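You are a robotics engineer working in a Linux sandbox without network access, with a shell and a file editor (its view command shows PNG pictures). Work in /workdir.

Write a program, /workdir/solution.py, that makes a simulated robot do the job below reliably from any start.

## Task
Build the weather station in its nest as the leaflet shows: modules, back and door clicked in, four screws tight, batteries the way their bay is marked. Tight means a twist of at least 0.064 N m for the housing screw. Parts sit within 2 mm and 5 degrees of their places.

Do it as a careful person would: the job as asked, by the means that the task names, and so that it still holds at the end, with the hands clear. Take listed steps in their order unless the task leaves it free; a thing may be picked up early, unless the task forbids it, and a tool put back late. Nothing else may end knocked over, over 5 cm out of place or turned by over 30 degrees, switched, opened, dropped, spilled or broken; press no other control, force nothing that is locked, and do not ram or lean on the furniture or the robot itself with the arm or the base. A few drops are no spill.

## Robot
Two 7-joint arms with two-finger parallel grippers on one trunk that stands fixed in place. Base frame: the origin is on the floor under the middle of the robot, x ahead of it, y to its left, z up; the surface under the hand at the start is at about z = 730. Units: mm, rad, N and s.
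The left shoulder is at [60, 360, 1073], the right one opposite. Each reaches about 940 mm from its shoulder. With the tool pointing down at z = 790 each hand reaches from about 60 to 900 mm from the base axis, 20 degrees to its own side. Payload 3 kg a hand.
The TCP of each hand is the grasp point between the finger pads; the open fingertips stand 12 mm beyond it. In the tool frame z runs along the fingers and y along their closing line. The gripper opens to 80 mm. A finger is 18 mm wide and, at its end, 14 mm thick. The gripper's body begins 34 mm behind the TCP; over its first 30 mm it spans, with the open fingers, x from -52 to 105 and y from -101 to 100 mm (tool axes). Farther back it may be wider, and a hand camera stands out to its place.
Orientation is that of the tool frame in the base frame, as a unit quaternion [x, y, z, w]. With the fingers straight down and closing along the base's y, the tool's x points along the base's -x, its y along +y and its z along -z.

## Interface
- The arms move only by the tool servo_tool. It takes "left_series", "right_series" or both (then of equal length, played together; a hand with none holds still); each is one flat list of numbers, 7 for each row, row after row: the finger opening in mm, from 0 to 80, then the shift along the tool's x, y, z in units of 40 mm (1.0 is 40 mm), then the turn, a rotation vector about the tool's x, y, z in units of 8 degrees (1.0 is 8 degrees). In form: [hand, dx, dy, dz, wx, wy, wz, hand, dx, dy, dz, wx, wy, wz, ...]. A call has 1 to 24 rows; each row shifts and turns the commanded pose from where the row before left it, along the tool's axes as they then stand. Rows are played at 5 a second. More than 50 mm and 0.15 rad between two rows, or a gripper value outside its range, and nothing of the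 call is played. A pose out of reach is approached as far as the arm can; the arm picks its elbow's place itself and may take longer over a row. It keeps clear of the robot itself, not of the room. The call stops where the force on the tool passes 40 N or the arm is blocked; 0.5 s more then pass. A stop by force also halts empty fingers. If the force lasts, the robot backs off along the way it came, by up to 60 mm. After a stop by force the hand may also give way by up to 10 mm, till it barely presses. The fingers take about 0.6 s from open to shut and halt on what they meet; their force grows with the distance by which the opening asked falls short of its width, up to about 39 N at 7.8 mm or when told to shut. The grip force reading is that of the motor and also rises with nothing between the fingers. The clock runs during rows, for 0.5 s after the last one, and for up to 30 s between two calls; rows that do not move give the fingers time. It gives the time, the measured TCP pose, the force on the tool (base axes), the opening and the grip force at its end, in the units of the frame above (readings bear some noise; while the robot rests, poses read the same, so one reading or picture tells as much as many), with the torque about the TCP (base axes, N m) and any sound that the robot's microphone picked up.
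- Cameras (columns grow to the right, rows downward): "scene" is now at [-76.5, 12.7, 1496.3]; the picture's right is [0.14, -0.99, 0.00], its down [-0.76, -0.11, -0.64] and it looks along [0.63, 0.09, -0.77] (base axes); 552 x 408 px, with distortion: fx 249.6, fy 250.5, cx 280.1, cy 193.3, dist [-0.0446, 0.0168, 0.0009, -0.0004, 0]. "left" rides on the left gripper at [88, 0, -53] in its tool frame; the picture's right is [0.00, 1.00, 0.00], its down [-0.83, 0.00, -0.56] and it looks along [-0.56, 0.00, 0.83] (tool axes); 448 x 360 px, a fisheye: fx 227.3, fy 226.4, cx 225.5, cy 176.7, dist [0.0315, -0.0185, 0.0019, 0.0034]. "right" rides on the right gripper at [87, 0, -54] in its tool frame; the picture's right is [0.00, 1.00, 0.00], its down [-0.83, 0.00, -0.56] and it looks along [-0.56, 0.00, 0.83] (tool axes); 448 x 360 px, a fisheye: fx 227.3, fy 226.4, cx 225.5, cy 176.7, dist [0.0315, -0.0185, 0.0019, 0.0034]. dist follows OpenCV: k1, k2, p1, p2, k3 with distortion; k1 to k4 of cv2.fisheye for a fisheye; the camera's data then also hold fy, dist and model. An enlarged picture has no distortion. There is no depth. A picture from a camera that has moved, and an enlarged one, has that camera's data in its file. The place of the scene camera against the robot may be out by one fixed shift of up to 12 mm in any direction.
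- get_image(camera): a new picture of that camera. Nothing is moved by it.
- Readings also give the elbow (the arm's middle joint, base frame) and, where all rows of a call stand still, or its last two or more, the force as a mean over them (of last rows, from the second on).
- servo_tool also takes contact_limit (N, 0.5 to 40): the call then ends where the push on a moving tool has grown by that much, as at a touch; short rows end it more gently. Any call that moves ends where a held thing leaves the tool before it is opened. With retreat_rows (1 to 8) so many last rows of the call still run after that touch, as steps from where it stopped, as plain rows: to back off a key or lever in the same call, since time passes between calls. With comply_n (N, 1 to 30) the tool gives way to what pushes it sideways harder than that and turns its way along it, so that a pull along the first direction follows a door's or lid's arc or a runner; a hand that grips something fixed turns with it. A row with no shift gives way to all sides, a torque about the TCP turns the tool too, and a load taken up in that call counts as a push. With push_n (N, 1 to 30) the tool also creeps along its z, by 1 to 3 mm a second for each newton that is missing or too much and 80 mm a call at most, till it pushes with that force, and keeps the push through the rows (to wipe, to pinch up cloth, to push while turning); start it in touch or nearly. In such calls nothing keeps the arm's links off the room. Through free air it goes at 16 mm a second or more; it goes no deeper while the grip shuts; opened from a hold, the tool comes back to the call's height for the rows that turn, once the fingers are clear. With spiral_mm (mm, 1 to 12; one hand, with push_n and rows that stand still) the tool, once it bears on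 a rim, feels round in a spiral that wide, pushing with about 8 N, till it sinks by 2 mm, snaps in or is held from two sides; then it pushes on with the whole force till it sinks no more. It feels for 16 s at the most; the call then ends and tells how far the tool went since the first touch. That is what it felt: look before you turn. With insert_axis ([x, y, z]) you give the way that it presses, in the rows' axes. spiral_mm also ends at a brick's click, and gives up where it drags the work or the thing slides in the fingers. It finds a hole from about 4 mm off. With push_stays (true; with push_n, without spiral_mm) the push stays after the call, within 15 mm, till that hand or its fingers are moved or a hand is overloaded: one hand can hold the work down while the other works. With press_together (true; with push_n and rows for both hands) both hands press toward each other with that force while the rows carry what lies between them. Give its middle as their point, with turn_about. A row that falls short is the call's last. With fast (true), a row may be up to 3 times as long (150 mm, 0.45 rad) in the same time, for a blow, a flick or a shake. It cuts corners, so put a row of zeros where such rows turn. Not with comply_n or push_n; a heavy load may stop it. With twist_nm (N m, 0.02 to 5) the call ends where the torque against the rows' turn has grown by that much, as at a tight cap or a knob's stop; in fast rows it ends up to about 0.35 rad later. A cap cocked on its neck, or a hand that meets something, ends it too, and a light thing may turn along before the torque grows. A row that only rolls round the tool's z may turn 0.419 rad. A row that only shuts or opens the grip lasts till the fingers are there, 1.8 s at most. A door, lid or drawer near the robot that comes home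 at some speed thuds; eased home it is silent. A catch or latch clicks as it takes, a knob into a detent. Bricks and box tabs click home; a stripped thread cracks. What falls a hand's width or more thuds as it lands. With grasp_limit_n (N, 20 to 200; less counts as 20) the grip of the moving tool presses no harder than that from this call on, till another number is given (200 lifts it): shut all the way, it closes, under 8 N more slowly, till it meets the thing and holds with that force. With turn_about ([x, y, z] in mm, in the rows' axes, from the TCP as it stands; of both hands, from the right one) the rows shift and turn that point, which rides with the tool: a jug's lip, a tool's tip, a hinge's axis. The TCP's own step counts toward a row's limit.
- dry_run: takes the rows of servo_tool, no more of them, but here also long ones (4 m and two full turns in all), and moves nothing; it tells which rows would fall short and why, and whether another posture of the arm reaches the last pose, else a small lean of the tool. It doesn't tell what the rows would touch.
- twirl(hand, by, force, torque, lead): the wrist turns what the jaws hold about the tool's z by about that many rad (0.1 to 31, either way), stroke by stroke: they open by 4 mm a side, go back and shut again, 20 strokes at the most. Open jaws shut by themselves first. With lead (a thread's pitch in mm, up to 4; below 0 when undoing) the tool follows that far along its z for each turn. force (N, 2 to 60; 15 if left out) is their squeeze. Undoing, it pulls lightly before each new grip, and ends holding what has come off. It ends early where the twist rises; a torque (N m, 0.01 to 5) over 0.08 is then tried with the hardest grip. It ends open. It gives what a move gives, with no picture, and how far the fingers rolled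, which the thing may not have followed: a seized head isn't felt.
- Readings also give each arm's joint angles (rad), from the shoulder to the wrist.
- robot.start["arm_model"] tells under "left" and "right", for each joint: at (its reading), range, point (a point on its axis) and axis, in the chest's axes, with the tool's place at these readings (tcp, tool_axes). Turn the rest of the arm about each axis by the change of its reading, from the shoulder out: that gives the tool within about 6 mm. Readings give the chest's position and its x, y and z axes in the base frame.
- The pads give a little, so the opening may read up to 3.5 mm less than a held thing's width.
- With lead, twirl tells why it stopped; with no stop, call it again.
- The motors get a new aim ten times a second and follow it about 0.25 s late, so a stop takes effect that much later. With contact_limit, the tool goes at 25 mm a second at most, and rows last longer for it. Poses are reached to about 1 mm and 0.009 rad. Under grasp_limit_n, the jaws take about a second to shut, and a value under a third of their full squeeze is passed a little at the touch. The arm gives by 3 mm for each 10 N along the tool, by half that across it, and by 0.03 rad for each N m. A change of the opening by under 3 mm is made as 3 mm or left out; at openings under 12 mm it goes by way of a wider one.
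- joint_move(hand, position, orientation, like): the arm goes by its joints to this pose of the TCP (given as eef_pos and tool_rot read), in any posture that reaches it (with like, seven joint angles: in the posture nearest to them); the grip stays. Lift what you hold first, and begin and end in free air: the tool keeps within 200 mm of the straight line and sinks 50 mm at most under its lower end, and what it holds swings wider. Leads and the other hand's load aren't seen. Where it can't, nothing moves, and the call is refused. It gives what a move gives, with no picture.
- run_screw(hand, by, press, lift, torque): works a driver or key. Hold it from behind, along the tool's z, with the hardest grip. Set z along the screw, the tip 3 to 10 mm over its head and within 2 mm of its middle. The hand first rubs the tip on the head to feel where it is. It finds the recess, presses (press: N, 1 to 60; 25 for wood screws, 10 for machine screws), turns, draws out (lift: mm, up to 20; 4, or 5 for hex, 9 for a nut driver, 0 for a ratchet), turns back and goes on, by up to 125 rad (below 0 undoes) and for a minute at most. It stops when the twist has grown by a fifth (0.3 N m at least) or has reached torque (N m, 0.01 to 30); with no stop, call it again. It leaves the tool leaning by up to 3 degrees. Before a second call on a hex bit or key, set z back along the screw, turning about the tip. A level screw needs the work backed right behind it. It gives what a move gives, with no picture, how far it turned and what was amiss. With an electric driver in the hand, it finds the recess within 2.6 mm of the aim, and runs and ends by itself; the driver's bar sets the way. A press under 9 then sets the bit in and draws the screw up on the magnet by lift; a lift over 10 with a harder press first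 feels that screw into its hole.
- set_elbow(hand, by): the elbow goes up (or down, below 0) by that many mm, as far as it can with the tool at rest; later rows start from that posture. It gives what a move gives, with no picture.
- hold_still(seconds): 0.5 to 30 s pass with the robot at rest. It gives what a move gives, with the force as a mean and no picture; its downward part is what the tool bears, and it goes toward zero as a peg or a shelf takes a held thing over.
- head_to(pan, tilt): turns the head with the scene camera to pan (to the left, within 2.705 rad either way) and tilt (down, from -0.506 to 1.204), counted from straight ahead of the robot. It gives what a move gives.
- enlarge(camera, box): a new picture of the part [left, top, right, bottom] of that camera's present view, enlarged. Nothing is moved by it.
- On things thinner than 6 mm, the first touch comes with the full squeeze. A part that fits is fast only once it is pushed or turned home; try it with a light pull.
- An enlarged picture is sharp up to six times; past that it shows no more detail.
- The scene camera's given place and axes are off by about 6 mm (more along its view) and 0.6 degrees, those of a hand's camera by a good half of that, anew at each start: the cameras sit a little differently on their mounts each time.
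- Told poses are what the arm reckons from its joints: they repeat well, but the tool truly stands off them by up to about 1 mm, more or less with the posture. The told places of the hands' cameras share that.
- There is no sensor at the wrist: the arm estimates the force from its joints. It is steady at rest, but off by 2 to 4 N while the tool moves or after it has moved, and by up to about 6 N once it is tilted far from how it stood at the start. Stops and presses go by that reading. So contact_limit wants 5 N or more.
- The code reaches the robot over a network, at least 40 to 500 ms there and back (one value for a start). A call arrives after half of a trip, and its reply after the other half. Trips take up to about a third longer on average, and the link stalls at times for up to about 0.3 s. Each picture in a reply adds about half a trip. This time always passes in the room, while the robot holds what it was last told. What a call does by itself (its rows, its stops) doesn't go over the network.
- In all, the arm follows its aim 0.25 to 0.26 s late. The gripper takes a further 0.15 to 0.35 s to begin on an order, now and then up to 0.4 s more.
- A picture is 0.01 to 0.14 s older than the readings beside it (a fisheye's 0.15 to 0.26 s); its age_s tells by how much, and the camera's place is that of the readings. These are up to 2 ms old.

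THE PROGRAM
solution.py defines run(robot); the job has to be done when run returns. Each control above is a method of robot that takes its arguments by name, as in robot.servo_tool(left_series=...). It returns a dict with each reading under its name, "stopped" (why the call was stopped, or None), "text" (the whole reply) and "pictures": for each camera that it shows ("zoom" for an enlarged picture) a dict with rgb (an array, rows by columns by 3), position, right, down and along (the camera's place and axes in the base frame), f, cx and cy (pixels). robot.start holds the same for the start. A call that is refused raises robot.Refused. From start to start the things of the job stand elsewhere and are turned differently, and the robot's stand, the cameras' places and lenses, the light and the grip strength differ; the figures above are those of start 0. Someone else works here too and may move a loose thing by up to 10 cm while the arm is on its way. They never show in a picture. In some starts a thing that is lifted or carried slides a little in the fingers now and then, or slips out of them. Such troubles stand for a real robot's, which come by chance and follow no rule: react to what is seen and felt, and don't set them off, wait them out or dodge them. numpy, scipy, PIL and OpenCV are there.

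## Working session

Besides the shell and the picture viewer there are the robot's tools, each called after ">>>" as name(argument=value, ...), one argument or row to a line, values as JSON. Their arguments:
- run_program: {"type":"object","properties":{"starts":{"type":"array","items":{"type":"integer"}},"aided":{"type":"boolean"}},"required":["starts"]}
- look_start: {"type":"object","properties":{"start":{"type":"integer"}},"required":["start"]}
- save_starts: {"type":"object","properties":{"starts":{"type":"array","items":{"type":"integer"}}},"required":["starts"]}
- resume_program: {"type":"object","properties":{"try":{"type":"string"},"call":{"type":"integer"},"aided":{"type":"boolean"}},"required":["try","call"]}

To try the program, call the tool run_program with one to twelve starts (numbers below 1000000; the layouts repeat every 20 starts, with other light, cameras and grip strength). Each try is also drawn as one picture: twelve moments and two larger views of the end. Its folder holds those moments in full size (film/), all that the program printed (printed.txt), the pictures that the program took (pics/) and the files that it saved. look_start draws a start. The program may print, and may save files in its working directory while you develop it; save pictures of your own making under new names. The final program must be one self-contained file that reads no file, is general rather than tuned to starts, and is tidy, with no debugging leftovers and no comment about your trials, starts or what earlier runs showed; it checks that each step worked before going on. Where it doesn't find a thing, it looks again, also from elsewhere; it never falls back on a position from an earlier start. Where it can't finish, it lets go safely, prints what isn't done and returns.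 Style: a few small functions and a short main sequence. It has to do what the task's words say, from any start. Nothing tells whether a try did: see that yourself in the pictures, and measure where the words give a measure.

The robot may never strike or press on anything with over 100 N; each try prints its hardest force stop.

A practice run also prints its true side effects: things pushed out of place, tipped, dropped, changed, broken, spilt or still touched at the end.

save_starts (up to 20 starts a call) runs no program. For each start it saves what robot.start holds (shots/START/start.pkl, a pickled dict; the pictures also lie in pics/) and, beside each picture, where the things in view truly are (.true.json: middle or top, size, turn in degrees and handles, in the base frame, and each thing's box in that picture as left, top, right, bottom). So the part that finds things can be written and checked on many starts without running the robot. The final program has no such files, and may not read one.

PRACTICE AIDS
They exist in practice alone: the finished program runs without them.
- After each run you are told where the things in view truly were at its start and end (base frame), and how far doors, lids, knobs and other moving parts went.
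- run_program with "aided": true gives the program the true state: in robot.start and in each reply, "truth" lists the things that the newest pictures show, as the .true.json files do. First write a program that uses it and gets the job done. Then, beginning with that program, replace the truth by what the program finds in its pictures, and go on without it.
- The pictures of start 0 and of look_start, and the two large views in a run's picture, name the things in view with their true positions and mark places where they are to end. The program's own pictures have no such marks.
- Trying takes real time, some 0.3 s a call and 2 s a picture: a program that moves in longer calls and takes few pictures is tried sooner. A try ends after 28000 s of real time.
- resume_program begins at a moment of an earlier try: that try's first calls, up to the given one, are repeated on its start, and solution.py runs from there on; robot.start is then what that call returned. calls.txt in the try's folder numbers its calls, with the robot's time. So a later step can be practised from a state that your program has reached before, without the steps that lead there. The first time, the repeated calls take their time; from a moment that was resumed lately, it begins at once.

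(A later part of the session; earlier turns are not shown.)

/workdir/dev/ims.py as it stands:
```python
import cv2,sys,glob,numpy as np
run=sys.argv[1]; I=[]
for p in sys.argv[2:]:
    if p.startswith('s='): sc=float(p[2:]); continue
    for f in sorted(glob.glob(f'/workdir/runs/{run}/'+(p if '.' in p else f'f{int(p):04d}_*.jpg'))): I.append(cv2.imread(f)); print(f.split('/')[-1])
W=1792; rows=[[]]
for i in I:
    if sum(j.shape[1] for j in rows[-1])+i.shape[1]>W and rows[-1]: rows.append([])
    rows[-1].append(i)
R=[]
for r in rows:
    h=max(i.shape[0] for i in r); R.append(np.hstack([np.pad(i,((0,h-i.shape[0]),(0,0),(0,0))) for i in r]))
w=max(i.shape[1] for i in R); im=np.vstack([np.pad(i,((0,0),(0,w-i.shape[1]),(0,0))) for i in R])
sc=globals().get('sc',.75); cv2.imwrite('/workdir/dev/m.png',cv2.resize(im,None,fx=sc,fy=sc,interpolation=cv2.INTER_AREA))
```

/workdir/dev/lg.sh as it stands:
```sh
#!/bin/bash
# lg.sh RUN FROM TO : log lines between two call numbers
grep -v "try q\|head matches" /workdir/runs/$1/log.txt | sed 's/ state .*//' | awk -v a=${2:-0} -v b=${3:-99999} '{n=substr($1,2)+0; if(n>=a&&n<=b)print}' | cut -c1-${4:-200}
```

```bash
cd /workdir && for r in 207 210 217 203 211; do echo "=== $r"; n=$(grep "MOUNT 14" runs/054_start$r/log.txt | head -1 | sed 's/^#\([0-9]*\).*/\1/'); dev/lg.sh 054_start$r $n 99999 260 | grep -A14 "gripped.*door" | head -24; done
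```

```text
=== 207
#1006 2069s   gripped left battery door fit w 1.6 slip [-0.2  0.   0.1] [0.  1.1 0. ]
#1008 2071s   fit check_load DOOR q0.82 moved [-0.6 -0.1  0.7] [ 0.1  0.1 -0.2]
#1008 2071s     slip [-0.8 -0.1  0.8] [ 0.1  1.2 -0.2] w 1.6 TRUE d=[-1.1 -1.1  0.4] yaw-90.0 tilt0
#1010 2075s   fit check_load DOOR q0.80 moved [-0.9  0.1  0.1] [ 0.1  1.3 -0.2]
#1010 2075s     slip [-1.1  0.1  0.2] [ 0.1  2.4 -0.2] w 1.6 TRUE d=[ 0.1 -1.9  0.7] yaw-75.0 tilt2
#1018 2086s   lower left left 2.0 err [0.3 0.1 2.8] [ 0.2  0.4 -0.4] [617.9 141.7 794.9] lean[-2.3  0.4] yaw-90 F [-1.9, -2.0, 4.5]
#1028 2104s   lower left left 1.6 err [0.7 0.1 1.7] [-0.2 -0.1  0.2] [618.3 140.1 797.2] lean[-0.3 -0. ] yaw0 F [0.8, -0.7, 1.5]
#1029 2106s     servo_tool left 8 [618.9, 139.8, 796.8] F [0.0, 0.1, 8.4] T [-0.15, 0.04, -0.13] 
#1030 2108s     servo_tool left 14 [619.2, 139.8, 796.6] F [-1.6, -0.2, 14.3] T [-0.17, 0.06, -0.15] 
#1031 2110s     servo_tool left 20 [619.1, 139.7, 796.4] F [-0.3, 0.1, 21.3] T [-0.16, 0.05, -0.13] 
#1032 2112s     servo_tool left 25 [618.7, 140.0, 795.4] F [-0.7, 0.4, 24.1] T [0.02, 0.12, -0.16] heard: snap
#1040 2124s   fit offset_from_seat DOOR q0.67 moved [-0.7  1.   2.1] [ 1.6 -0.2  0.1] [616.9 141.1 779.7] lean[ 1.5 -0. ] yaw0.2 TRUE d=[-0.1 -1.   1.7] yaw-90.0 tilt0
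#1040 2124s PRINT Trying again: the battery door is not home.
#1040 2124s MOUNT 14 battery door
#1042 2129s   hand matches 0.22[642. 164.] 0.21[638. 186.] 0.21[650. 166.] 0.21[602. 174.]
--
#1061 2164s   gripped left battery door fit w 1.6 slip [-0.2  0.   0.2] [-0.   1.5  0. ]
#1063 2165s   fit check_load DOOR q0.81 moved [-0.6 -0.2  0.2] [-0.   0.2  0. ]
#1063 2165s     slip [-0.8 -0.2  0.4] [-0.   1.7  0. ] w 1.6 TRUE d=[-0.3 -2.5  1.1] yaw-90.0 tilt1
#1065 2170s     servo_tool left  [621.1, -128.3, 792.0] F [-2.5, 1.6, 2.4] T [-0.44, -0.15, 0.0] stops so far: 1, the hardest at 92 N | stopped in row 2 (left hand): the force on the tool passed its limit at 92 N (the readings are from after the stop); the com
#1065 2170s PRINT Trying again: the left hand was stopped: stopped in row 2 (left hand): the force on the tool passed its limit at 92 N (the readings are from after the stop); the commanded pose is now the measured one.
#1070 2184s     servo_tool left  [623.6, -127.0, 791.9] F [-0.8, -0.3, 2.2] T [-0.03, -0.09, 0.18] stops so far: 2, the hardest at 92 N | stopped in row 2 (left hand): the force on the tool passed its limit at 69 N (the readings are from after the stop); the c
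#1070 2184s PRINT Trying again: the left hand was stopped: stopped in row 2 (left hand): the force on the tool passed its limit at 69 N (the readings are from after the stop); the commanded pose is now the measured one.
#1076 2199s     servo_tool left  [618.8, -126.2, 792.1] F [-1.6, 1.4, 0.7] T [-0.22, -0.04, -0.03] stops so far: 3, the hardest at 92 N | stopped in row 2 (left hand): the force on the tool passed its limit at 91 N (the readings are from after the stop); the c
=== 210
#890 1456s   gripped right battery door fit w 1.9 slip [0.2 0.  0.3] [0.  1.6 0. ]
#892 1457s   fit check_load DOOR q1.00 moved [ 0.4 -0.2  0.8] [ 0.1 -1.3 -0.2]
#892 1457s     slip [ 0.5 -0.2  1.1] [ 0.1  0.4 -0.2] w 1.9 TRUE d=[ 1.   0.4 -0.3] yaw-90.0 tilt0
#894 1460s   fit check_load DOOR q0.62 moved [ 0.  -0.1  0.1] [ 0.  -0.8 -0.2]
#894 1460s     slip [ 0.2 -0.1  0.4] [ 0.1  0.8 -0.2] w 1.9 TRUE d=[-0.3  0.9  0.7] yaw-105.0 tilt0
#902 1469s   lower right left 2.6 err [-0.   0.4  2.7] [-0.2 -0.2 -0.1] [617.8  -8.  795.1] lean[0.7 0.1] yaw90 F [1.8, 2.9, 1.4]
#912 1482s   lower right left 1.5 err [0.3 0.  1.6] [ 0.1 -0.1 -0.2] [618.2  -8.4 797.3] lean[0.2 0.1] yaw-0 F [-1.2, 1.1, 0.8]
#913 1484s     servo_tool right 8 [618.1, -7.9, 797.2] F [-1.6, -0.4, 7.8] T [-0.15, -0.17, 0.16] 
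#914 1486s     servo_tool right 14 [618.3, -7.7, 796.9] F [-1.6, 0.0, 14.3] T [-0.1, -0.19, 0.15] 
#915 1487s     servo_tool right 20 [618.4, -7.9, 795.8] F [-3.3, -0.8, 19.8] T [-0.17, -0.1, 0.16] heard: snap
#922 1496s   fit offset_from_seat DOOR q0.74 moved [-0.6  0.1  2.1] [-2.7 -0.2 -0.4] [617.2  -8.5 779.8] lean[-2.6  0.1] yaw-0.4 TRUE d=[-0.8 -0.3  1.8] yaw-90.0 tilt0
#922 1496s PRINT Trying again: the battery door is not home.
#922 1496s MOUNT 14 battery door
#924 1500s   hand matches 0.32[618.  19.] 0.28[624.  28.] 0.27[640.  36.] 0.27[647.  27.]
#928 1506s   identify right DOOR s1.00 q0.99 [618.2  -7.6 778.5] lean[-0.5  3.6] yaw-0.5 TRUE d=[0.4 0.4 0.5] yaw-90.0 tilt0
--
#944 1529s   gripped right battery door fit w 1.9 slip [-0.2  0.  -0.1] [-0.   2.8  0. ]
#946 1530s   fit check_load DOOR q0.99 moved [-0.6 -0.2  1.8] [ 0.3 -0.3 -0.7]
#946 1530s     slip [-0.8 -0.2  1.7] [ 0.3  2.5 -0.7] w 1.9 TRUE d=[ 0.9  0.6 -0.3] yaw-91.0 tilt1
#948 1534s     servo_tool right  [495.4, -223.8, 792.1] F [-1.1, 1.8, 6.2] T [-0.14, 0.14, 0.01] stops so far: 1, the hardest at 89 N | stopped in row 2 (right hand): the force on the tool passed its limit at 89 N (the readings are from after the stop); the co
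#948 1534s PRINT Trying again: the right hand was stopped: stopped in row 2 (right hand): the force on the tool passed its limit at 89 N (the readings are from after the stop); the commanded pose is now the measured one.
#953 1542s     servo_tool right  [496.7, -223.7, 791.7] F [-1.7, 1.1, 5.9] T [-0.02, 0.0, 0.06] stops so far: 2, the hardest at 89 N | stopped in row 2 (right hand): the force on the tool passed its limit at 72 N (the readings are from after the stop); the com
#953 1542s PRINT Trying again: the right hand was stopped: stopped in row 2 (right hand): the force on the tool passed its limit at 72 N (the readings are from after the stop); the commanded pose is now the measured one.
#958 1551s     servo_tool right  [496.6, -224.9, 792.1] F [-0.7, 0.2, 4.5] T [0.29, 0.04, 0.12] stops so far: 3, the hardest at 89 N | stopped in row 2 (right hand): the force on the tool passed its limit at 76 N (the readings are from after the stop); the com
=== 217
#1036 1932s   gripped left battery door fit w 1.7 slip [ 0.7  0.  -0.4] [0.  1.6 0. ]
#1038 1934s   fit check_load DOOR q0.96 moved [-0.5  0.2  1.2] [ 0.1 -0.7  0.2]
#1038 1934s     slip [0.2 0.2 0.8] [0.  0.8 0.2] w 1.7 TRUE d=[ 1.4 -0.9 -0.5] yaw-90.0 tilt0
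#1040 1937s   fit check_load DOOR q0.75 moved [-0.8  0.2  0.6] [0.  0.3 0.4]
#1040 1937s     slip [-0.   0.2  0.3] [0.  1.8 0.4] w 1.7 TRUE d=[ 0.8 -0.5  0.6] yaw-75.0 tilt1
#1048 1947s   lower left left 2.2 err [0.3 0.2 2.5] [0.3 0.3 0.2] [619.3 190.9 794.7] lean[-1.7  0.2] yaw-90 F [-1.5, 0.0, -0.1]
#1058 1962s   lower left left 1.7 err [0.1 0.1 1.9] [0.2 0.1 0.1] [619.3 190.4 797.4] lean[-0. -0.] yaw-0 F [-1.2, 0.3, 0.4]
#1059 1964s     servo_tool left 8 [619.6, 190.0, 797.2] F [-1.7, 0.8, 7.7] T [-0.28, 0.29, 0.07] 
#1060 1966s     servo_tool left 14 [619.9, 190.1, 797.0] F [-3.3, 0.1, 13.6] T [-0.27, 0.33, 0.08] 
#1061 1968s     servo_tool left 20 [619.9, 190.2, 796.1] F [-3.7, 0.0, 20.2] T [-0.23, 0.27, 0.06] heard: snap
#1068 1978s   fit offset_from_seat DOOR q0.74 moved [-0.8  1.4  2.2] [1.6 0.1 0.2] [618.3 191.7 779.7] lean[1.4 0. ] yaw0.0 TRUE d=[ 0.4 -0.4  1.7] yaw-90.0 tilt0
#1068 1978s PRINT Trying again: the battery door is not home.
#1068 1978s MOUNT 14 battery door
#1070 1982s   hand matches 0.26[642. 237.] 0.19[661. 219.] 0.17[611. 225.] 0.15[606. 174.]
#1074 1989s   identify left DOOR s1.00 q0.88 [617.7 192.6 780.4] lean[-0.2  2.6] yaw0.1 TRUE d=[-0.1  0.6  2.4] yaw-90.0 tilt0
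--
#1089 2013s   gripped left battery door fit w 1.7 slip [ 0.3  0.  -0.3] [0.  1.5 0. ]
#1091 2014s   fit check_load DOOR q0.80 moved [-0.5  0.   0.2] [-0.2 -0.6  0.3]
#1091 2014s     slip [-0.2  0.  -0.2] [-0.2  0.9  0.3] w 1.7 TRUE d=[ 1.1 -0.8  1.4] yaw-90.0 tilt1
#1093 2019s     servo_tool left  [620.2, -77.6, 792.3] F [-1.5, 1.0, 0.1] T [-0.32, 0.04, -0.01] stops so far: 1, the hardest at 56 N | stopped in row 2 (left hand): the force on the tool passed its limit at 56 N (the readings are from after the stop); the com
#1093 2019s PRINT Trying again: the left hand was stopped: stopped in row 2 (left hand): the force on the tool passed its limit at 56 N (the readings are from after the stop); the commanded pose is now the measured one.
#1098 2032s     servo_tool left  [620.4, -77.3, 792.5] F [-1.4, 1.8, 0.4] T [-0.17, 0.21, 0.21] stops so far: 2, the hardest at 64 N | stopped in row 2 (left hand): the force on the tool passed its limit at 64 N (the readings are from after the stop); the comm
#1098 2032s PRINT Trying again: the left hand was stopped: stopped in row 2 (left hand): the force on the tool passed its limit at 64 N (the readings are from after the stop); the commanded pose is now the measured one.
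#1103 2044s     servo_tool left  [621.4, -78.4, 791.8] F [-1.4, 1.3, -0.3] T [-0.31, 0.17, -0.11] stops so far: 3, the hardest at 66 N | stopped in row 2 (left hand): the force on the tool passed its limit at 66 N (the readings are from after the stop); the co
=== 203
#914 1612s   gripped right battery door fit w 1.8 slip [ 0.3  0.  -0.2] [0.  1.9 0. ]
#916 1614s   fit check_load DOOR q0.73 moved [-0.2  0.2  1. ] [-0.  -1.1  0.1]
#916 1614s     slip [0.1 0.2 0.8] [-0.   0.8  0.1] w 1.8 TRUE d=[ 0.1  0.1 -0. ] yaw-90.0 tilt0
#918 1617s   fit check_load DOOR q0.68 moved [-0.1  0.2  0.1] [ 0.2 -0.3  0.2]
#918 1617s     slip [ 0.2  0.2 -0.1] [0.2 1.5 0.2] w 1.8 TRUE d=[0.7 0.2 0.4] yaw-105.0 tilt1
#926 1626s   lower right left 2.6 err [0.3 0.1 3.1] [-0.3  0.2  0.3] [620.3  -8.6 794.9] lean[1.3 0.5] yaw90 F [-3.1, -2.1, 1.8]
#936 1641s   lower right left 1.6 err [-0.3  0.   1.6] [0.1 0.2 0. ] [619.5  -8.6 797.1] lean[0.1 0.3] yaw-0 F [-1.0, -1.7, 0.7]
#937 1643s     servo_tool right 8 [619.7, -8.3, 796.6] F [-3.2, -3.1, 7.9] T [0.12, 0.03, -0.13] 
#938 1645s     servo_tool right 14 [619.5, -8.2, 796.4] F [-2.1, -2.9, 14.0] T [0.11, 0.0, -0.13] 
#939 1646s     servo_tool right 20 [619.3, -8.3, 795.2] F [-4.6, -3.3, 18.4] T [0.12, 0.14, -0.15] heard: snap
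#946 1656s   fit offset_from_seat DOOR q0.78 moved [-1.4 -0.4  1.8] [-2.5 -0.2 -0.2] [618.4  -9.1 779.3] lean[-2.4 -0.1] yaw-0.3 TRUE d=[0.4 0.  1.3] yaw-90.0 tilt0
#946 1656s PRINT The weather station is built.
#947 1661s PRINT real 1806 s, cpu 93 s, sim 1661 s
=== 211
#989 1683s   gripped left battery door fit w 1.9 slip [ 0.1  0.  -0.1] [0.  2.1 0. ]
#991 1684s   fit check_load DOOR q0.77 moved [0.9 0.1 0.9] [-0.  -2.9  0.1]
#991 1684s     slip [0.9 0.1 0.9] [-0.  -0.9  0.1] w 1.9 TRUE d=[-0.3  0.2 -0.1] yaw-91.0 tilt0
#993 1687s   fit check_load DOOR q0.55 moved [-0.2 -0.   0.4] [-0.2  0.5 -0. ]
#993 1687s     slip [-0.2 -0.   0.3] [-0.2  2.5 -0. ] w 1.9 TRUE d=[ 0.2 -1.1  0.6] yaw-75.0 tilt1
#1001 1697s   lower left left 2.3 err [ 0.3 -0.3  3. ] [0.1 0.2 0.3] [619.2 143.2 795.1] lean[-2.6  0.5] yaw-90 F [0.7, 0.8, 4.0]
#1011 1710s   lower left left 1.7 err [ 0.3 -0.5  1.8] [-0.1  0.4  0.1] [619.1 142.3 797.2] lean[-0.2  0.5] yaw-0 F [0.8, 1.6, -1.1]
#1012 1712s     servo_tool left 8 [619.5, 142.3, 796.7] F [-3.1, 1.2, 8.7] T [-0.01, 0.35, -0.17] 
#1013 1714s     servo_tool left 14 [619.1, 142.3, 795.8] F [-2.8, 1.3, 12.5] T [-0.07, 0.14, -0.1] heard: snap
#1020 1723s   fit offset_from_seat DOOR q0.57 moved [0.  0.2 1.8] [ 1.6 -0.4  0.3] [618.8 143.  779.2] lean[ 1.5 -0.3] yaw-0.1 TRUE d=[-0.3 -0.1  1.2] yaw-90.0 tilt0
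#1020 1723s PRINT The weather station is built.
#1021 1727s PRINT real 1811 s, cpu 100 s, sim 1727 s
```

```bash
cd /workdir && dev/lg.sh 054_start209 190 400 230 | grep -v "hand matches" | head -70
```

```text
#190 238s   identify right DRIVER s0.18 q0.82 [ 417.  -260.8  744.1] lean[-86.9   0.4] yaw-172.0 TRUE d=[-0.5  0.6 -3.4] yaw-90.0 tilt0
#190 238s MOUNT 8 screw
#207 262s   identify right SCREW s0.36 q1.12 [477.1 -83.2 739.6] lean[-13.1 -78.9] yaw-99.5 TRUE d=[-0.7  0.1  0. ] yaw-68.0 tilt80
#207 262s   identify right RACKED s0.09 q0.13 [460.9 -84.2 742. ] lean[-0. -0.] yaw13.5 TRUE d=[-9.1 -2.2 12.5] yaw-68.0 tilt80
#211 268s   fit locate BACK q0.65 moved [0.1 0.  0.3] [ 0.  -0.1  0.1] [568.3 -75.3 756.3] lean[-0.  -0.2] yaw0.1 TRUE d=[ 0.2 -0.2  0.3] yaw-90.0 tilt0
#211 268s  TAKE screw pass left pitch 0 placer right twist 98 stretch 535 open 13
#217 280s   fit take SCREW q0.44 moved [ 0.4  0.4 -0. ] [ 0. -0. -3.] [477.4 -83.2 739.6] lean[-17.3 -78.2] yaw-102.5 TRUE d=[-0.3  0.5  0. ] yaw-68.0 tilt80
#223 287s   lower left left 11.3 err [-0.5  0.5 11.2] [-0.5  0.   0.4] [478.8 -83.1 761.3] lean[-0.5  0. ] yaw168 F [0.5, 0.4, 2.2]
#223 287s PRINT Trying again: the fingers have no room at the screw.
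#224 288s MOUNT 8 screw
#232 304s   identify right SCREW s0.34 q1.03 [ 484.3 -142.   739.7] lean[-53.2 -59.7] yaw-131.7 TRUE d=[-0.5  0.2  0.1] yaw-100.0 tilt80
#232 304s   identify right RACKED s0.06 q0.41 [ 472.4 -133.3  734. ] lean[-0. -0.] yaw6.9 TRUE d=[-6.6  3.7  4.5] yaw-100.0 tilt80
#237 315s   fit locate BACK q0.90 moved [-0.2 -0.4  0. ] [ 0.1 -0.1  0.2] [568.1 -75.7 756.3] lean[ 0.1 -0.3] yaw0.3 TRUE d=[ 0.1 -0.6  0.3] yaw-90.0 tilt0
#237 315s  TAKE screw pass right pitch 0 placer left twist 66 stretch 407 open 13
#243 328s   fit take SCREW q0.30 moved [ 0.3 -0.  -0. ] [ 0. -0. -4.] [ 484.3 -142.4  739.7] lean[-57.3 -55.9] yaw-135.7 TRUE d=[-0.2  0.2  0.1] yaw-100.0 tilt80
#251 336s   lower right left 0.3 err [ 0.4 -0.1  0.3] [-0.  -0.1  0.1] [ 486.  -143.9  750.5] lean[-0.  -0.1] yaw134 F [-1.9, 0.6, 1.4]
#252 338s   gripped right screw pass w 1.7 slip [-0.3  0.   0.3] [-0.  -0.1  0. ]
#254 339s   fit check_load SCREW q0.00 moved [0. 0. 0.] [ 0. -0. -0.]
#254 339s     slip [-0.3  0.   0.3] [-0.  -0.1  0. ] w 1.7 TRUE d=[-0.1 -0.8 -0.1] yaw-85.0 tilt80
#265 358s   lower left left 0.4 err [-0.1 -0.6  0.3] [ 0.3  0.  -0.3] [468.4  -5.9 955.5] lean[10.2 -0.2] yaw-90 F [1.4, 1.7, 0.9]
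#266 359s   gripped left screw fit w 6.2 slip [0.5 0.  0.3] [ 0.  -0.3  0. ]
#272 370s   fit check_load SCREW q0.44 moved [-0.  -0.1 -1. ] [0.  0.4 0. ]
#272 370s     slip [ 0.4 -0.1 -0.7] [0.  0.2 0. ] w 6.2 TRUE d=[-0.  -0.8 -0.7] yaw-109.0 tilt1
#280 378s   lower left left 1.8 err [ 0.2 -0.6  1.9] [ 0.   0.2 -0.2] [ 540.7 -172.8  795.6] lean[-0.1 -0.1] yaw-90 F [-0.6, -0.3, 3.3]
#312 447s MOUNT 9 screw
#329 471s   identify right SCREW s0.37 q1.16 [477.2 -83.2 739.7] lean[-13.2 -78.9] yaw-99.5 TRUE d=[-0.6  0.1  0.1] yaw-68.0 tilt80
#329 471s   identify right RACKED s0.07 q0.34 [462.8 -80.9 734. ] lean[-0. -0.] yaw13.3 TRUE d=[-7.2  1.1  4.5] yaw-68.0 tilt80
#331 476s  TAKE screw shift right pitch 0 placer None twist 72 stretch 424 open 19
#336 483s   fit take SCREW q0.40 moved [ 0.2  0.1 -0. ] [-0.  -0.  -0.5] [477.4 -83.1 739.7] lean[-13.9 -78.8] yaw-100.0 TRUE d=[-0.4  0.2  0.1] yaw-68.0 tilt80
#343 491s   lower right left 9.7 err [0.  0.4 9.9] [ 0.3 -0.2  0.1] [472.2 -83.7 760.9] lean[ 0.3 -0.2] yaw150 F [-3.0, -0.5, 6.5]
#343 491s PRINT Trying again: the fingers have no room at the screw.
#344 492s MOUNT 9 screw
#350 502s   identify right SCREW s0.00 q0.91 [477.2 -83.3 739.6] lean[-13.7 -78.8] yaw-99.8 TRUE d=[-0.6  0.   0. ] yaw-68.0 tilt80
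#350 502s   identify right SCREW s0.32 q1.06 [477.2 -83.3 739.6] lean[-13.7 -78.8] yaw-99.8 TRUE d=[-0.6  0.   0. ] yaw-68.0 tilt80
#350 502s   identify right RACKED s0.09 q0.14 [461.1 -84.1 742. ] lean[-0. -0.] yaw1.7 TRUE d=[-8.9 -2.1 12.5] yaw-68.0 tilt80
#352 507s  TAKE screw shift right pitch 0 placer None twist 39 stretch 420 open 24
#357 514s   fit take SCREW q0.70 moved [ 0.2  0.1 -0. ] [-0.  -0.   0.2] [477.4 -83.2 739.6] lean[-13.3 -78.9] yaw-99.6 TRUE d=[-0.4  0.1  0. ] yaw-68.0 tilt80
#364 521s   lower right left 10.2 err [-0.4 -0.3 10.3] [ 0.4 -0.4  0.1] [466.6 -83.7 761.3] lean[ 0.4 -0.4] yaw40 F [-1.6, 3.1, 3.5]
#364 521s PRINT Trying again: the fingers have no room at the screw.
#365 522s MOUNT 9 screw
#371 530s   identify right SCREW s0.00 q1.01 [477.2 -83.2 739.6] lean[-13.6 -78.8] yaw-99.8 TRUE d=[-0.5  0.2 -0. ] yaw-68.0 tilt80
#371 530s   identify right SCREW s0.41 q1.16 [477.2 -83.2 739.7] lean[-13.8 -78.8] yaw-99.9 TRUE d=[-0.5  0.2  0.1] yaw-68.0 tilt80
#371 530s   identify right RACKED s0.07 q0.14 [461.  -84.1 742. ] lean[-0. -0.] yaw10.0 TRUE d=[-9.  -2.1 12.5] yaw-68.0 tilt80
#375 535s   fit locate BACK q0.78 moved [ 0.2 -0.2 -0.2] [-0.1  0.1  0.3] [568.3 -75.9 756.1] lean[ 0.  -0.3] yaw0.6 TRUE d=[0.2 0.1 0.1] yaw-89.0 tilt0
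#375 535s  TAKE screw pass left pitch 0 placer right twist 98 stretch 535 open 13
#381 548s   fit take SCREW q0.53 moved [ 0.6 -0.  -0. ] [-0.  -0.   2.8] [477.9 -82.8 739.7] lean[ -9.9 -79.4] yaw-97.1 TRUE d=[0.1 0.2 0. ] yaw-68.0 tilt80
#387 554s   lower left left 11.0 err [-0.1 -0.2 10.9] [ 0.2 -0.4  0.1] [479.7 -83.3 761. ] lean[ 0.2 -0.4] yaw173 F [0.9, 1.3, 2.3]
#387 554s PRINT Trying again: the fingers have no room at the screw.
#388 556s MOUNT 9 screw
#396 571s   identify right SCREW s0.31 q0.99 [498.  -64.7 739.7] lean[-70.  -38.8] yaw-151.0 TRUE d=[-0.9 -0.8  0.1] yaw-118.0 tilt80
#396 571s   identify right RACKED s0.05 q0.16 [488.  -56.3 742. ] lean[0. 0.] yaw20.0 TRUE d=[-7.   0.7 12.5] yaw-118.0 tilt80
#398 576s  TAKE screw shift right pitch 0 placer None twist 81 stretch 456 open 25
```

```bash
cd /workdir && dev/lg.sh 054_start214 740 1300 230 | grep -v "hand matches" | head -110
```

```text
#742 1454s   lower right left 5.4 err [-0.2 -0.   5.6] [-0.   0.  -0.1] [418.3 -34.9 754.9] lean[0.3 9.2] yaw90 F [-1.7, -1.7, 2.2]
#754 1474s   identify right DRIVER s0.00 q0.65 [ 428.7 -159.9  741.6] lean[-85.6  -8.8] yaw-170.7 TRUE d=[ 1.4  0.8 -4.4] yaw-85.0 tilt22
#754 1474s   identify right DRIVER s0.21 q0.84 [ 428.6 -160.   742.2] lean[-85.7  -8.8] yaw179.3 TRUE d=[ 1.2  0.7 -4. ] yaw-85.0 tilt22
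#756 1482s     joint_move right  [380.8, -519.9, 948.2] F [-2.8, -0.9, 0.3] T [0.17, -0.25, -0.05] 
#758 1486s MOUNT 12 battery
#775 1505s   identify right BATTERY s0.33 q0.82 [ 404.4 -361.1  744.6] lean[20.  87.6] yaw80.3 TRUE d=[ 1.8 -0.2 -0.4] yaw-13.0 tilt0
#779 1512s   fit locate BACK q0.80 moved [-0.1  0.3  0.7] [-0.2 -0.  -0. ] [569.7  24.2 756.1] lean[0.1 0.1] yaw0.2 TRUE d=[0.7 0.3 0.1] yaw-90.0 tilt0
#779 1512s  TAKE battery fit right pitch 0 placer right twist 122 stretch 280 open 24
#783 1522s   POSTURE right [ 405.2 -361.7  805.3] lean[0.2 0.1] yaw167 [-2.14, -0.194, 2.313, 2.836, 0.702, 0.225, -3.419] [173.0, -296.0, 1372.2]
#784 1522s   fit take BATTERY q0.85 moved [-0.8  0.4  0.3] [0.3 1.  0. ] [ 403.7 -360.7  744.9] lean[20.2 88.5] yaw80.4 TRUE d=[ 1.   0.2 -0.1] yaw-13.0 tilt0
#785 1524s   POSTURE right [ 404.4 -360.8  805.2] lean[-0.4 -0.1] yaw167 [-2.122, -0.194, 2.3, 2.841, 0.684, 0.22, -3.405] [172.2, -294.2, 1372.9]
#794 1534s     servo_tool right  [403.4, -360.4, 758.7] F [0.1, -1.2, 0.2] T [0.17, 0.06, 0.03] right hand out of reach, approached as far as the arm can: row 1 (row 1: joint 3, 7 at its end (1 is at the shoulder); short by 5.0 mm
#795 1535s   lower right left 3.8 err [0.2 0.1 7.2] [-0.3  0.5 -0.1] [ 403.9 -360.5  762.3] lean[-0.3  0.5] yaw167 F [-0.1, -0.7, -2.2]
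#795 1535s PRINT Trying again: the fingers have no room at the battery.
#796 1536s MOUNT 12 battery
#798 1544s   POSTURE right [ 405.3 -361.7  895. ] lean[-0.1 -0. ] yaw0 [-2.403, 0.351, 2.281, 2.873, -0.513, 0.562, 0.353] [58.9, -445.0, 1388.0]
#800 1547s   POSTURE right [ 459.1 -336.3  824.6] lean[ 0.2 -0.1] yaw-0 [-2.173, -0.204, 2.334, 2.704, 0.478, 0.328, -0.276] [176.9, -294.9, 1371.1]
#802 1549s   POSTURE right [ 403.1 -360.9  805.2] lean[-0.3 -0.1] yaw0 [-2.222, -0.168, 2.381, 2.855, 0.599, 0.195, -0.426] [173.0, -306.0, 1375.2]
#803 1549s   identify right BATTERY s0.00 q0.65 [ 404.7 -361.1  744.6] lean[20.1 87.5] yaw80.7 TRUE d=[ 2.1 -0.2 -0.4] yaw-13.0 tilt0
#803 1549s   identify right BATTERY s0.35 q0.81 [ 404.7 -361.1  744.6] lean[20.  87.4] yaw79.2 TRUE d=[ 2.1 -0.2 -0.4] yaw-13.0 tilt0
#804 1553s   POSTURE right [ 380.3 -520.5  949.2] lean[0.1 0. ] yaw30 [-2.553, 0.78, 2.004, 2.758, -0.867, 0.99, -0.354] [-63.1, -532.0, 1321.9]
#805 1559s     joint_move right  [379.7, -520.6, 949.2] F [-3.5, -0.7, -0.8] T [0.03, -0.29, -0.1] 
#806 1559s  TAKE battery shift right pitch 0 placer None twist 8 stretch 281 open 55
#811 1566s   fit take BATTERY q0.63 moved [-0.3  0.2  0.4] [ 0.3  0.5 -0.3] [ 404.4 -360.9  745. ] lean[20.6 87.9] yaw79.0 TRUE d=[1.8 0.  0. ] yaw-13.0 tilt0
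#820 1578s   lower right left -0.3 err [-0.1 -0.3 -0.3] [-0.   0.1  0. ] [ 404.2 -360.6  750.5] lean[-0.   0.1] yaw37 F [-1.0, -0.6, 3.2]
#821 1580s   gripped right battery shift w 12.9 slip [-0.3  0.  -0.2] [-0.   0.1 -0. ]
#823 1581s   fit check_load BATTERY q0.27 moved [-0.2  0.   2.8] [ 0. -0.  0.]
#823 1581s     slip [-0.3  0.  -0.2] [-0.   0.1 -0. ] w 12.9 TRUE d=[ 1.8  0.6 -0.2] yaw37.0 tilt0
#831 1593s   lower right left 1.9 err [-0.6  0.3  1.9] [ 0.1 -0.1  0.4] [ 569.7 -175.4  750.6] lean[ 0.2 -0.1] yaw65 F [-1.9, -1.3, 0.7]
#839 1604s   identify right BATTERY s0.00 q0.15 [ 565.3 -176.9  748.1] lean[-37.3  83. ] yaw116.5 TRUE d=[-4.4  0.3  3.1] yaw65.0 tilt0
#839 1604s   identify right BATTERY s0.36 q0.86 [ 570.4 -176.5  745.1] lean[-81.5  38. ] yaw155.3 TRUE d=[0.5 0.8 0.1] yaw65.0 tilt0
#844 1617s   fit locate BACK q0.93 moved [-0.  -0.5  0.2] [-0.2 -0.1  0.1] [569.7  23.7 756.2] lean[-0.2  0.1] yaw0.2 TRUE d=[ 0.7 -0.2  0.2] yaw-90.0 tilt0
#844 1617s  TAKE battery fit left pitch 0 placer left twist 156 stretch 662 open 24
#849 1626s   fit take BATTERY q0.69 moved [-0.1  0.  -0.2] [0.6 0.4 0.1] [ 570.2 -176.5  745. ] lean[-81.2  37.6] yaw156.0 TRUE d=[ 0.4  0.8 -0. ] yaw65.0 tilt0
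#859 1639s   lower left left 0.4 err [-0.4  0.4  0.4] [-0.2  0.  -0.3] [ 569.8 -176.1  755.6] lean[-0.2  0. ] yaw65 F [0.6, -0.7, 1.5]
#860 1640s   gripped left battery fit w 12.5 slip [0.2 0.  0.1] [ 0.  -0.7  0. ]
#862 1642s   fit check_load BATTERY q0.67 moved [ 0.1 -0.1 -0.3] [-0.   0.2 -0.4]
#862 1642s     slip [ 0.3 -0.1 -0.1] [-0.  -0.5 -0.4] w 12.5 TRUE d=[ 0.5 -0.2  0.3] yaw65.0 tilt1
#864 1647s   fit check_load BATTERY q0.72 moved [ 0.2 -0.1 -0.2] [-0.  -0.3 -0.1]
#864 1647s     slip [ 0.4 -0.1 -0.1] [-0.  -1.  -0.1] w 12.5 TRUE d=[0.2 0.  0.1] yaw-75.0 tilt1
#872 1658s   lower left left 2.3 err [ 0.2 -0.1  2.4] [-0.   0.4  0. ] [560.7  89.6 792.5] lean[0.8 0.5] yaw-90 F [-2.7, 1.2, 7.5]
#879 1670s   lower left left 11.3 err [-0.5 -0.2 11.5] [-0.2  0.2 -0.2] [561.9  90.1 801. ] lean[-0.3  0.2] yaw0 F [-1.8, 0.4, 1.5]
#880 1672s     servo_tool left 8 [562.6, 90.5, 801.0] F [-2.8, 1.9, 7.7] T [0.09, -0.27, 0.13] 
#881 1674s     servo_tool left 14 [562.4, 90.5, 800.9] F [-1.7, 4.9, 14.2] T [0.0, -0.22, 0.14] 
#882 1676s     servo_tool left 20 [562.5, 90.5, 800.7] F [-3.6, 4.6, 20.0] T [-0.1, -0.17, 0.11] 
#883 1678s     servo_tool left 25 [562.5, 90.6, 800.6] F [-1.9, 5.7, 25.1] T [-0.16, -0.19, 0.12] 
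#884 1679s     servo_tool left 30 [562.4, 90.5, 800.5] F [-1.2, 6.5, 28.9] T [-0.19, -0.18, 0.14] 
#885 1681s     servo_tool left 30 [562.3, 90.6, 800.5] F [-1.5, 4.8, 30.7] T [-0.24, -0.19, 0.16] 
#896 1698s   fit offset_from_seat BATTERY q0.37 moved [0.1 4.3 2.9] [-0.7  0.1 -2.7] [560.4  94.5 773.4] lean[89.  -3.8] yaw-2.6 TRUE d=[ 0.4  8.2 -4.6] yaw-90.0 tilt19
#896 1698s PRINT Trying again: the battery is not home.
#896 1698s MOUNT 12 battery
#902 1708s   identify left BATTERY s1.00 q0.56 [558.6  94.7 779.3] lean[82.6  7.1] yaw4.3 TRUE d=[-1.4  8.3  1.4] yaw-90.0 tilt19
#902 1708s   identify left BATTERY s0.17 q0.43 [557.4  87.5 782. ] lean[84.6 14. ] yaw9.3 TRUE d=[-2.5  1.2  4.1] yaw-90.0 tilt19
#904 1715s  TAKE battery fit left pitch 0 placer left twist 12 stretch 483 open 24
#909 1724s   fit take BATTERY q0.35 moved [-0.1  0.   2.7] [ 0.1 -0.   0.1] [558.5  94.7 782. ] lean[82.7  7.2] yaw4.4 TRUE d=[-1.5  8.4  4.1] yaw-90.0 tilt19
#920 1737s   lower left left 0.0 err [-0.5 -0.1  0. ] [-0.3 -0.2  0. ] [558.   94.4 792.3] lean[-0.3 -0.2] yaw-85 F [-0.9, 0.2, 3.2]
#922 1741s PRINT Trying again: the battery was not gripped.
#924 1743s MOUNT 12 battery
#930 1753s   identify left BATTERY s0.22 q0.40 [569.2  78.  744. ] lean[94.4 -1.1] yaw0.5 TRUE d=[  8.2  -8.4 -34.1] yaw-90.0 tilt19
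#934 1758s   identify left BATTERY s0.21 q0.35 [590.   57.7 761.4] lean[  7.2 -92.4] yaw-85.0 TRUE d=[ 28.7 -28.3 -16.6] yaw-90.0 tilt19
#934 1758s   identify left BATTERY s0.17 q0.35 [578.9  65.  774.4] lean[ -3.8 -87.3] yaw-94.7 TRUE d=[ 17.6 -20.9  -3.6] yaw-90.0 tilt19
#934 1758s   identify left BATTERY s0.19 q0.36 [597.2  51.5 748.3] lean[ -8.5 -80.4] yaw-95.8 TRUE d=[ 35.9 -34.5 -29.6] yaw-90.0 tilt19
#938 1766s   identify left BATTERY s0.21 q0.37 [596.4  54.  748.9] lean[  2.9 -93.7] yaw-75.1 TRUE d=[ 35.1 -32.  -29.1] yaw-90.0 tilt19
#938 1766s   identify left BATTERY s0.19 q0.37 [597.5  52.7 745.7] lean[ -1.4 -89.8] yaw-91.8 TRUE d=[ 36.2 -33.2 -32.3] yaw-90.0 tilt19
#955 1790s   identify left BATTERY s0.18 q0.42 [766.6 508.4 741.5] lean[-90.   0.] yaw-178.5 TRUE d=[205.6 422.8 -36.5] yaw-90.0 tilt19
#959 1796s   identify left BATTERY s0.18 q0.38 [769.6 491.5 739. ] lean[90.5  0.6] yaw0.2 TRUE d=[208.6 405.1 -39. ] yaw-90.0 tilt19
#963 1802s   identify left BATTERY s0.14 q0.37 [637.8 441.7 739.8] lean[  2.2 -97.8] yaw-88.3 TRUE d=[ 76.5 355.7 -38.3] yaw-90.0 tilt19
#969 1813s   identify left BATTERY s0.22 q0.33 [572.1  78.  749. ] lean[88.2 28.9] yaw18.0 TRUE d=[ 11.3  -8.3 -29. ] yaw-90.0 tilt19
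#969 1813s   identify left BATTERY s0.18 q0.48 [574.5  72.  787. ] lean[ -7.2 -86.6] yaw-94.5 TRUE d=[ 13.2 -14.    9.1] yaw-90.0 tilt19
#973 1820s   identify left BATTERY s0.20 q0.39 [582.   62.9 768.1] lean[-10.2 -66.2] yaw-98.7 TRUE d=[ 20.6 -23.1  -9.8] yaw-90.0 tilt19
#973 1820s   identify left BATTERY s0.19 q0.40 [576.4  67.6 780. ] lean[ -4.  -90.8] yaw-106.6 TRUE d=[ 15.1 -18.4   2. ] yaw-90.0 tilt19
#977 1826s   identify left BATTERY s0.20 q0.35 [591.3  60.  762.5] lean[ -0.9 -91.9] yaw-89.8 TRUE d=[ 29.9 -26.  -15.5] yaw-90.0 tilt19
#977 1826s   identify left BATTERY s0.19 q0.35 [575.5  68.  780.7] lean[ -5.4 -90. ] yaw-79.9 TRUE d=[ 14.2 -18.    2.7] yaw-90.0 tilt19
#977 1826s   identify left BATTERY s0.18 q0.40 [575.5  67.8 780.4] lean[ -2.3 -89. ] yaw-91.6 TRUE d=[ 14.2 -18.2   2.4] yaw-90.0 tilt19
#983 1837s   identify left BATTERY s0.23 q0.33 [575.6  78.6 742.3] lean[90.4 33.9] yaw20.6 TRUE d=[ 14.7  -7.8 -35.7] yaw-90.0 tilt19
#987 1843s   identify left BATTERY s0.19 q0.29 [592.   59.4 761. ] lean[  0.7 -93.1] yaw-89.0 TRUE d=[ 30.7 -26.6 -17. ] yaw-90.0 tilt19
#987 1843s   identify left BATTERY s0.19 q0.39 [576.2  67.6 779.9] lean[ -3.  -91.2] yaw-92.9 TRUE d=[ 14.8 -18.4   1.9] yaw-90.0 tilt19
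#991 1850s   identify left BATTERY s0.19 q0.34 [589.4  60.1 760.2] lean[ -2.3 -86.6] yaw-92.2 TRUE d=[ 28.  -25.9 -17.7] yaw-90.0 tilt19
#991 1850s   identify left BATTERY s0.19 q0.42 [581.4  66.7 778.6] lean[  14.8 -108.9] yaw-82.2 TRUE d=[ 20.1 -19.4   0.5] yaw-90.0 tilt19
#997 1860s   identify left BATTERY s0.17 q0.40 [575.8  91.9 783.5] lean[ 66.4 -25.5] yaw-16.4 TRUE d=[14.7  5.6  5.7] yaw-90.0 tilt19
#1001 1866s   identify left BATTERY s0.13 q0.43 [517.8 -45.5 776.1] lean[96.2 -2.4] yaw1.2 TRUE d=[ -43.2 -131.9   -1.9] yaw-90.0 tilt19
#1005 1873s   identify left BATTERY s0.12 q0.45 [573.6 116.6 787.3] lean[-88.3  -2.7] yaw-178.9 TRUE d=[12.6 31.   9.3] yaw-90.0 tilt19
#1011 1882s   identify left BATTERY s0.16 q0.55 [559.1  88.7 786.7] lean[94.   9.3] yaw5.8 TRUE d=[-1.9  2.3  8.7] yaw-90.0 tilt19
#1013 1889s  TAKE battery fit left pitch 0 placer left twist 11 stretch 485 open 24
#1018 1897s   fit take BATTERY q0.44 moved [ 1.  -0.9 -2. ] [-3.7 -0.4 -2.3] [560.1  87.8 784.7] lean[90.6  5.4] yaw3.6 TRUE d=[-0.9  1.5  6.7] yaw-90.0 tilt19
#1028 1909s   lower left left 0.2 err [-0.5 -0.2  0.2] [ 0.   0.  -0.1] [559.6  87.6 795.1] lean[-0. -0.] yaw-87 F [-0.5, -0.4, 3.8]
#1029 1911s     servo_tool left  [560.5, 87.9, 799.9] F [-0.7, 0.6, 6.3] T [0.27, -0.04, 0.02] stops so far: 1, the hardest at 43 N | stopped in row 1 (left hand): the force on the tool passed its limit at 43 N (the readings are f
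#1030 1912s PRINT Trying again: the battery was not gripped.
#1031 1913s MOUNT 12 battery
#1037 1923s   identify left BATTERY s0.20 q0.34 [583.1  60.1 763.4] lean[-18.9 -65.5] yaw-102.4 TRUE d=[ 22.8 -25.8 -14.5] yaw-89.0 tilt19
#1037 1923s   identify left BATTERY s0.20 q0.40 [576.   67.6 780.2] lean[ -4.3 -90.2] yaw-92.4 TRUE d=[ 15.6 -18.3   2.2] yaw-89.0 tilt19
#1037 1923s   identify left BATTERY s0.20 q0.29 [597.6  54.4 742.9] lean[ -3.1 -78.9] yaw-91.6 TRUE d=[ 37.3 -31.6 -35. ] yaw-89.0 tilt19
#1041 1930s   identify left BATTERY s0.00 q0.49 [559.   89.3 784.6] lean[77.9  7.2] yaw5.3 TRUE d=[-1.   3.   6.7] yaw-89.0 tilt19
#1041 1930s   identify left BATTERY s0.19 q0.31 [565.1  80.7 761.7] lean[84.5 32.7] yaw21.1 TRUE d=[  5.2  -5.6 -16.3] yaw-89.0 tilt19
#1041 1930s   identify left BATTERY s0.20 q0.35 [557.4  86.8 780.2] lean[76.7 18.2] yaw13.7 TRUE d=[-2.5  0.4  2.3] yaw-89.0 tilt19
#1041 1930s   identify left BATTERY s0.17 q0.35 [553.3  90.4 787.1] lean[87.7  7.5] yaw7.8 TRUE d=[-6.7  4.1  9.1] yaw-89.0 tilt19
#1045 1938s   identify left BATTERY s0.18 q0.43 [574.2  78.7 750.2] lean[93.2 37.3] yaw26.5 TRUE d=[ 14.3  -7.6 -27.9] yaw-89.0 tilt19
#1045 1938s   identify left BATTERY s0.20 q0.27 [590.1  59.3 760.9] lean[-17.4 -87.9] yaw-101.2 TRUE d=[ 29.7 -26.6 -17.1] yaw-89.0 tilt19
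#1045 1938s   identify left BATTERY s0.20 q0.36 [575.3  67.8 780.4] lean[ -3.3 -89.5] yaw-78.4 TRUE d=[ 15.  -18.2   2.4] yaw-89.0 tilt19
#1062 1962s   identify left BATTERY s0.20 q0.42 [767.3 508.6 741. ] lean[-89.9  -0.1] yaw-178.3 TRUE d=[207.3 423.  -37. ] yaw-89.0 tilt19
#1066 1967s   identify left BATTERY s0.19 q0.39 [769.9 491.4 738.9] lean[90.6  0.7] yaw0.4 TRUE d=[209.9 405.  -39.1] yaw-89.0 tilt19
#1070 1973s   identify left BATTERY s0.14 q0.20 [723.  541.8 745.3] lean[-75.8  45.1] yaw149.6 TRUE d=[163.2 456.1 -32.7] yaw-89.0 tilt19
#1076 1984s   identify left BATTERY s0.23 q0.34 [575.   79.1 741.2] lean[88.  30.2] yaw18.9 TRUE d=[ 15.1  -7.2 -36.8] yaw-89.0 tilt19
#1076 1984s   identify left BATTERY s0.15 q0.42 [574.6  72.8 788.5] lean[ -5.6 -87.7] yaw-94.4 TRUE d=[ 14.3 -13.2  10.5] yaw-89.0 tilt19
#1080 1991s   identify left BATTERY s0.22 q0.33 [589.4  59.7 759.3] lean[ -1.9 -90.5] yaw-92.4 TRUE d=[ 29.1 -26.3 -18.7] yaw-89.0 tilt19
#1080 1991s   identify left BATTERY s0.19 q0.37 [576.2  67.8 780.1] lean[ -5.7 -90. ] yaw-93.5 TRUE d=[ 15.8 -18.1   2.1] yaw-89.0 tilt19
#1084 1998s   identify left BATTERY s0.22 q0.38 [591.4  59.3 761.4] lean[ -0.5 -91.8] yaw-90.2 TRUE d=[ 31.1 -26.7 -16.6] yaw-89.0 tilt19
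#1084 1998s   identify left BATTERY s0.19 q0.33 [575.5  68.2 781.4] lean[ -5.9 -87.6] yaw-94.0 TRUE d=[ 15.1 -17.8   3.4] yaw-89.0 tilt19
#1084 1998s   identify left BATTERY s0.15 q0.34 [575.4  67.7 780.7] lean[ -2.9 -89.7] yaw-92.5 TRUE d=[ 15.1 -18.3   2.7] yaw-89.0 tilt19
#1090 2009s   identify left BATTERY s0.24 q0.45 [568.5  77.9 744.4] lean[95.9  0.2] yaw1.1 TRUE d=[  8.5  -8.4 -33.6] yaw-89.0 tilt19
```

```bash
cd /workdir && ls runs/054_start214/f08[4-9]* runs/054_start214/f09[0-1]*; ls runs/054_start209/f02[01]*; python3 dev/ims.py 054_start214 864 896 902
```

```text
runs/054_start214/f0844_locate_BACK.jpg
runs/054_start214/f0849_take_BATTERY.jpg
runs/054_start214/f0862_check_load_BATTERY.jpg
runs/054_start214/f0864_check_load_BATTERY.jpg
runs/054_start214/f0896_offset_from_seat_BATTERY.jpg
runs/054_start214/f0902_identify_BATTERY.jpg
runs/054_start214/f0909_take_BATTERY.jpg
runs/054_start209/f0207_identify_RACKED.jpg
runs/054_start209/f0207_identify_SCREW.jpg
runs/054_start209/f0211_locate_BACK.jpg
runs/054_start209/f0217_take_SCREW.jpg
f0864_check_load_BATTERY.jpg
f0896_offset_from_seat_BATTERY.jpg
f0902_identify_BATTERY.jpg
```

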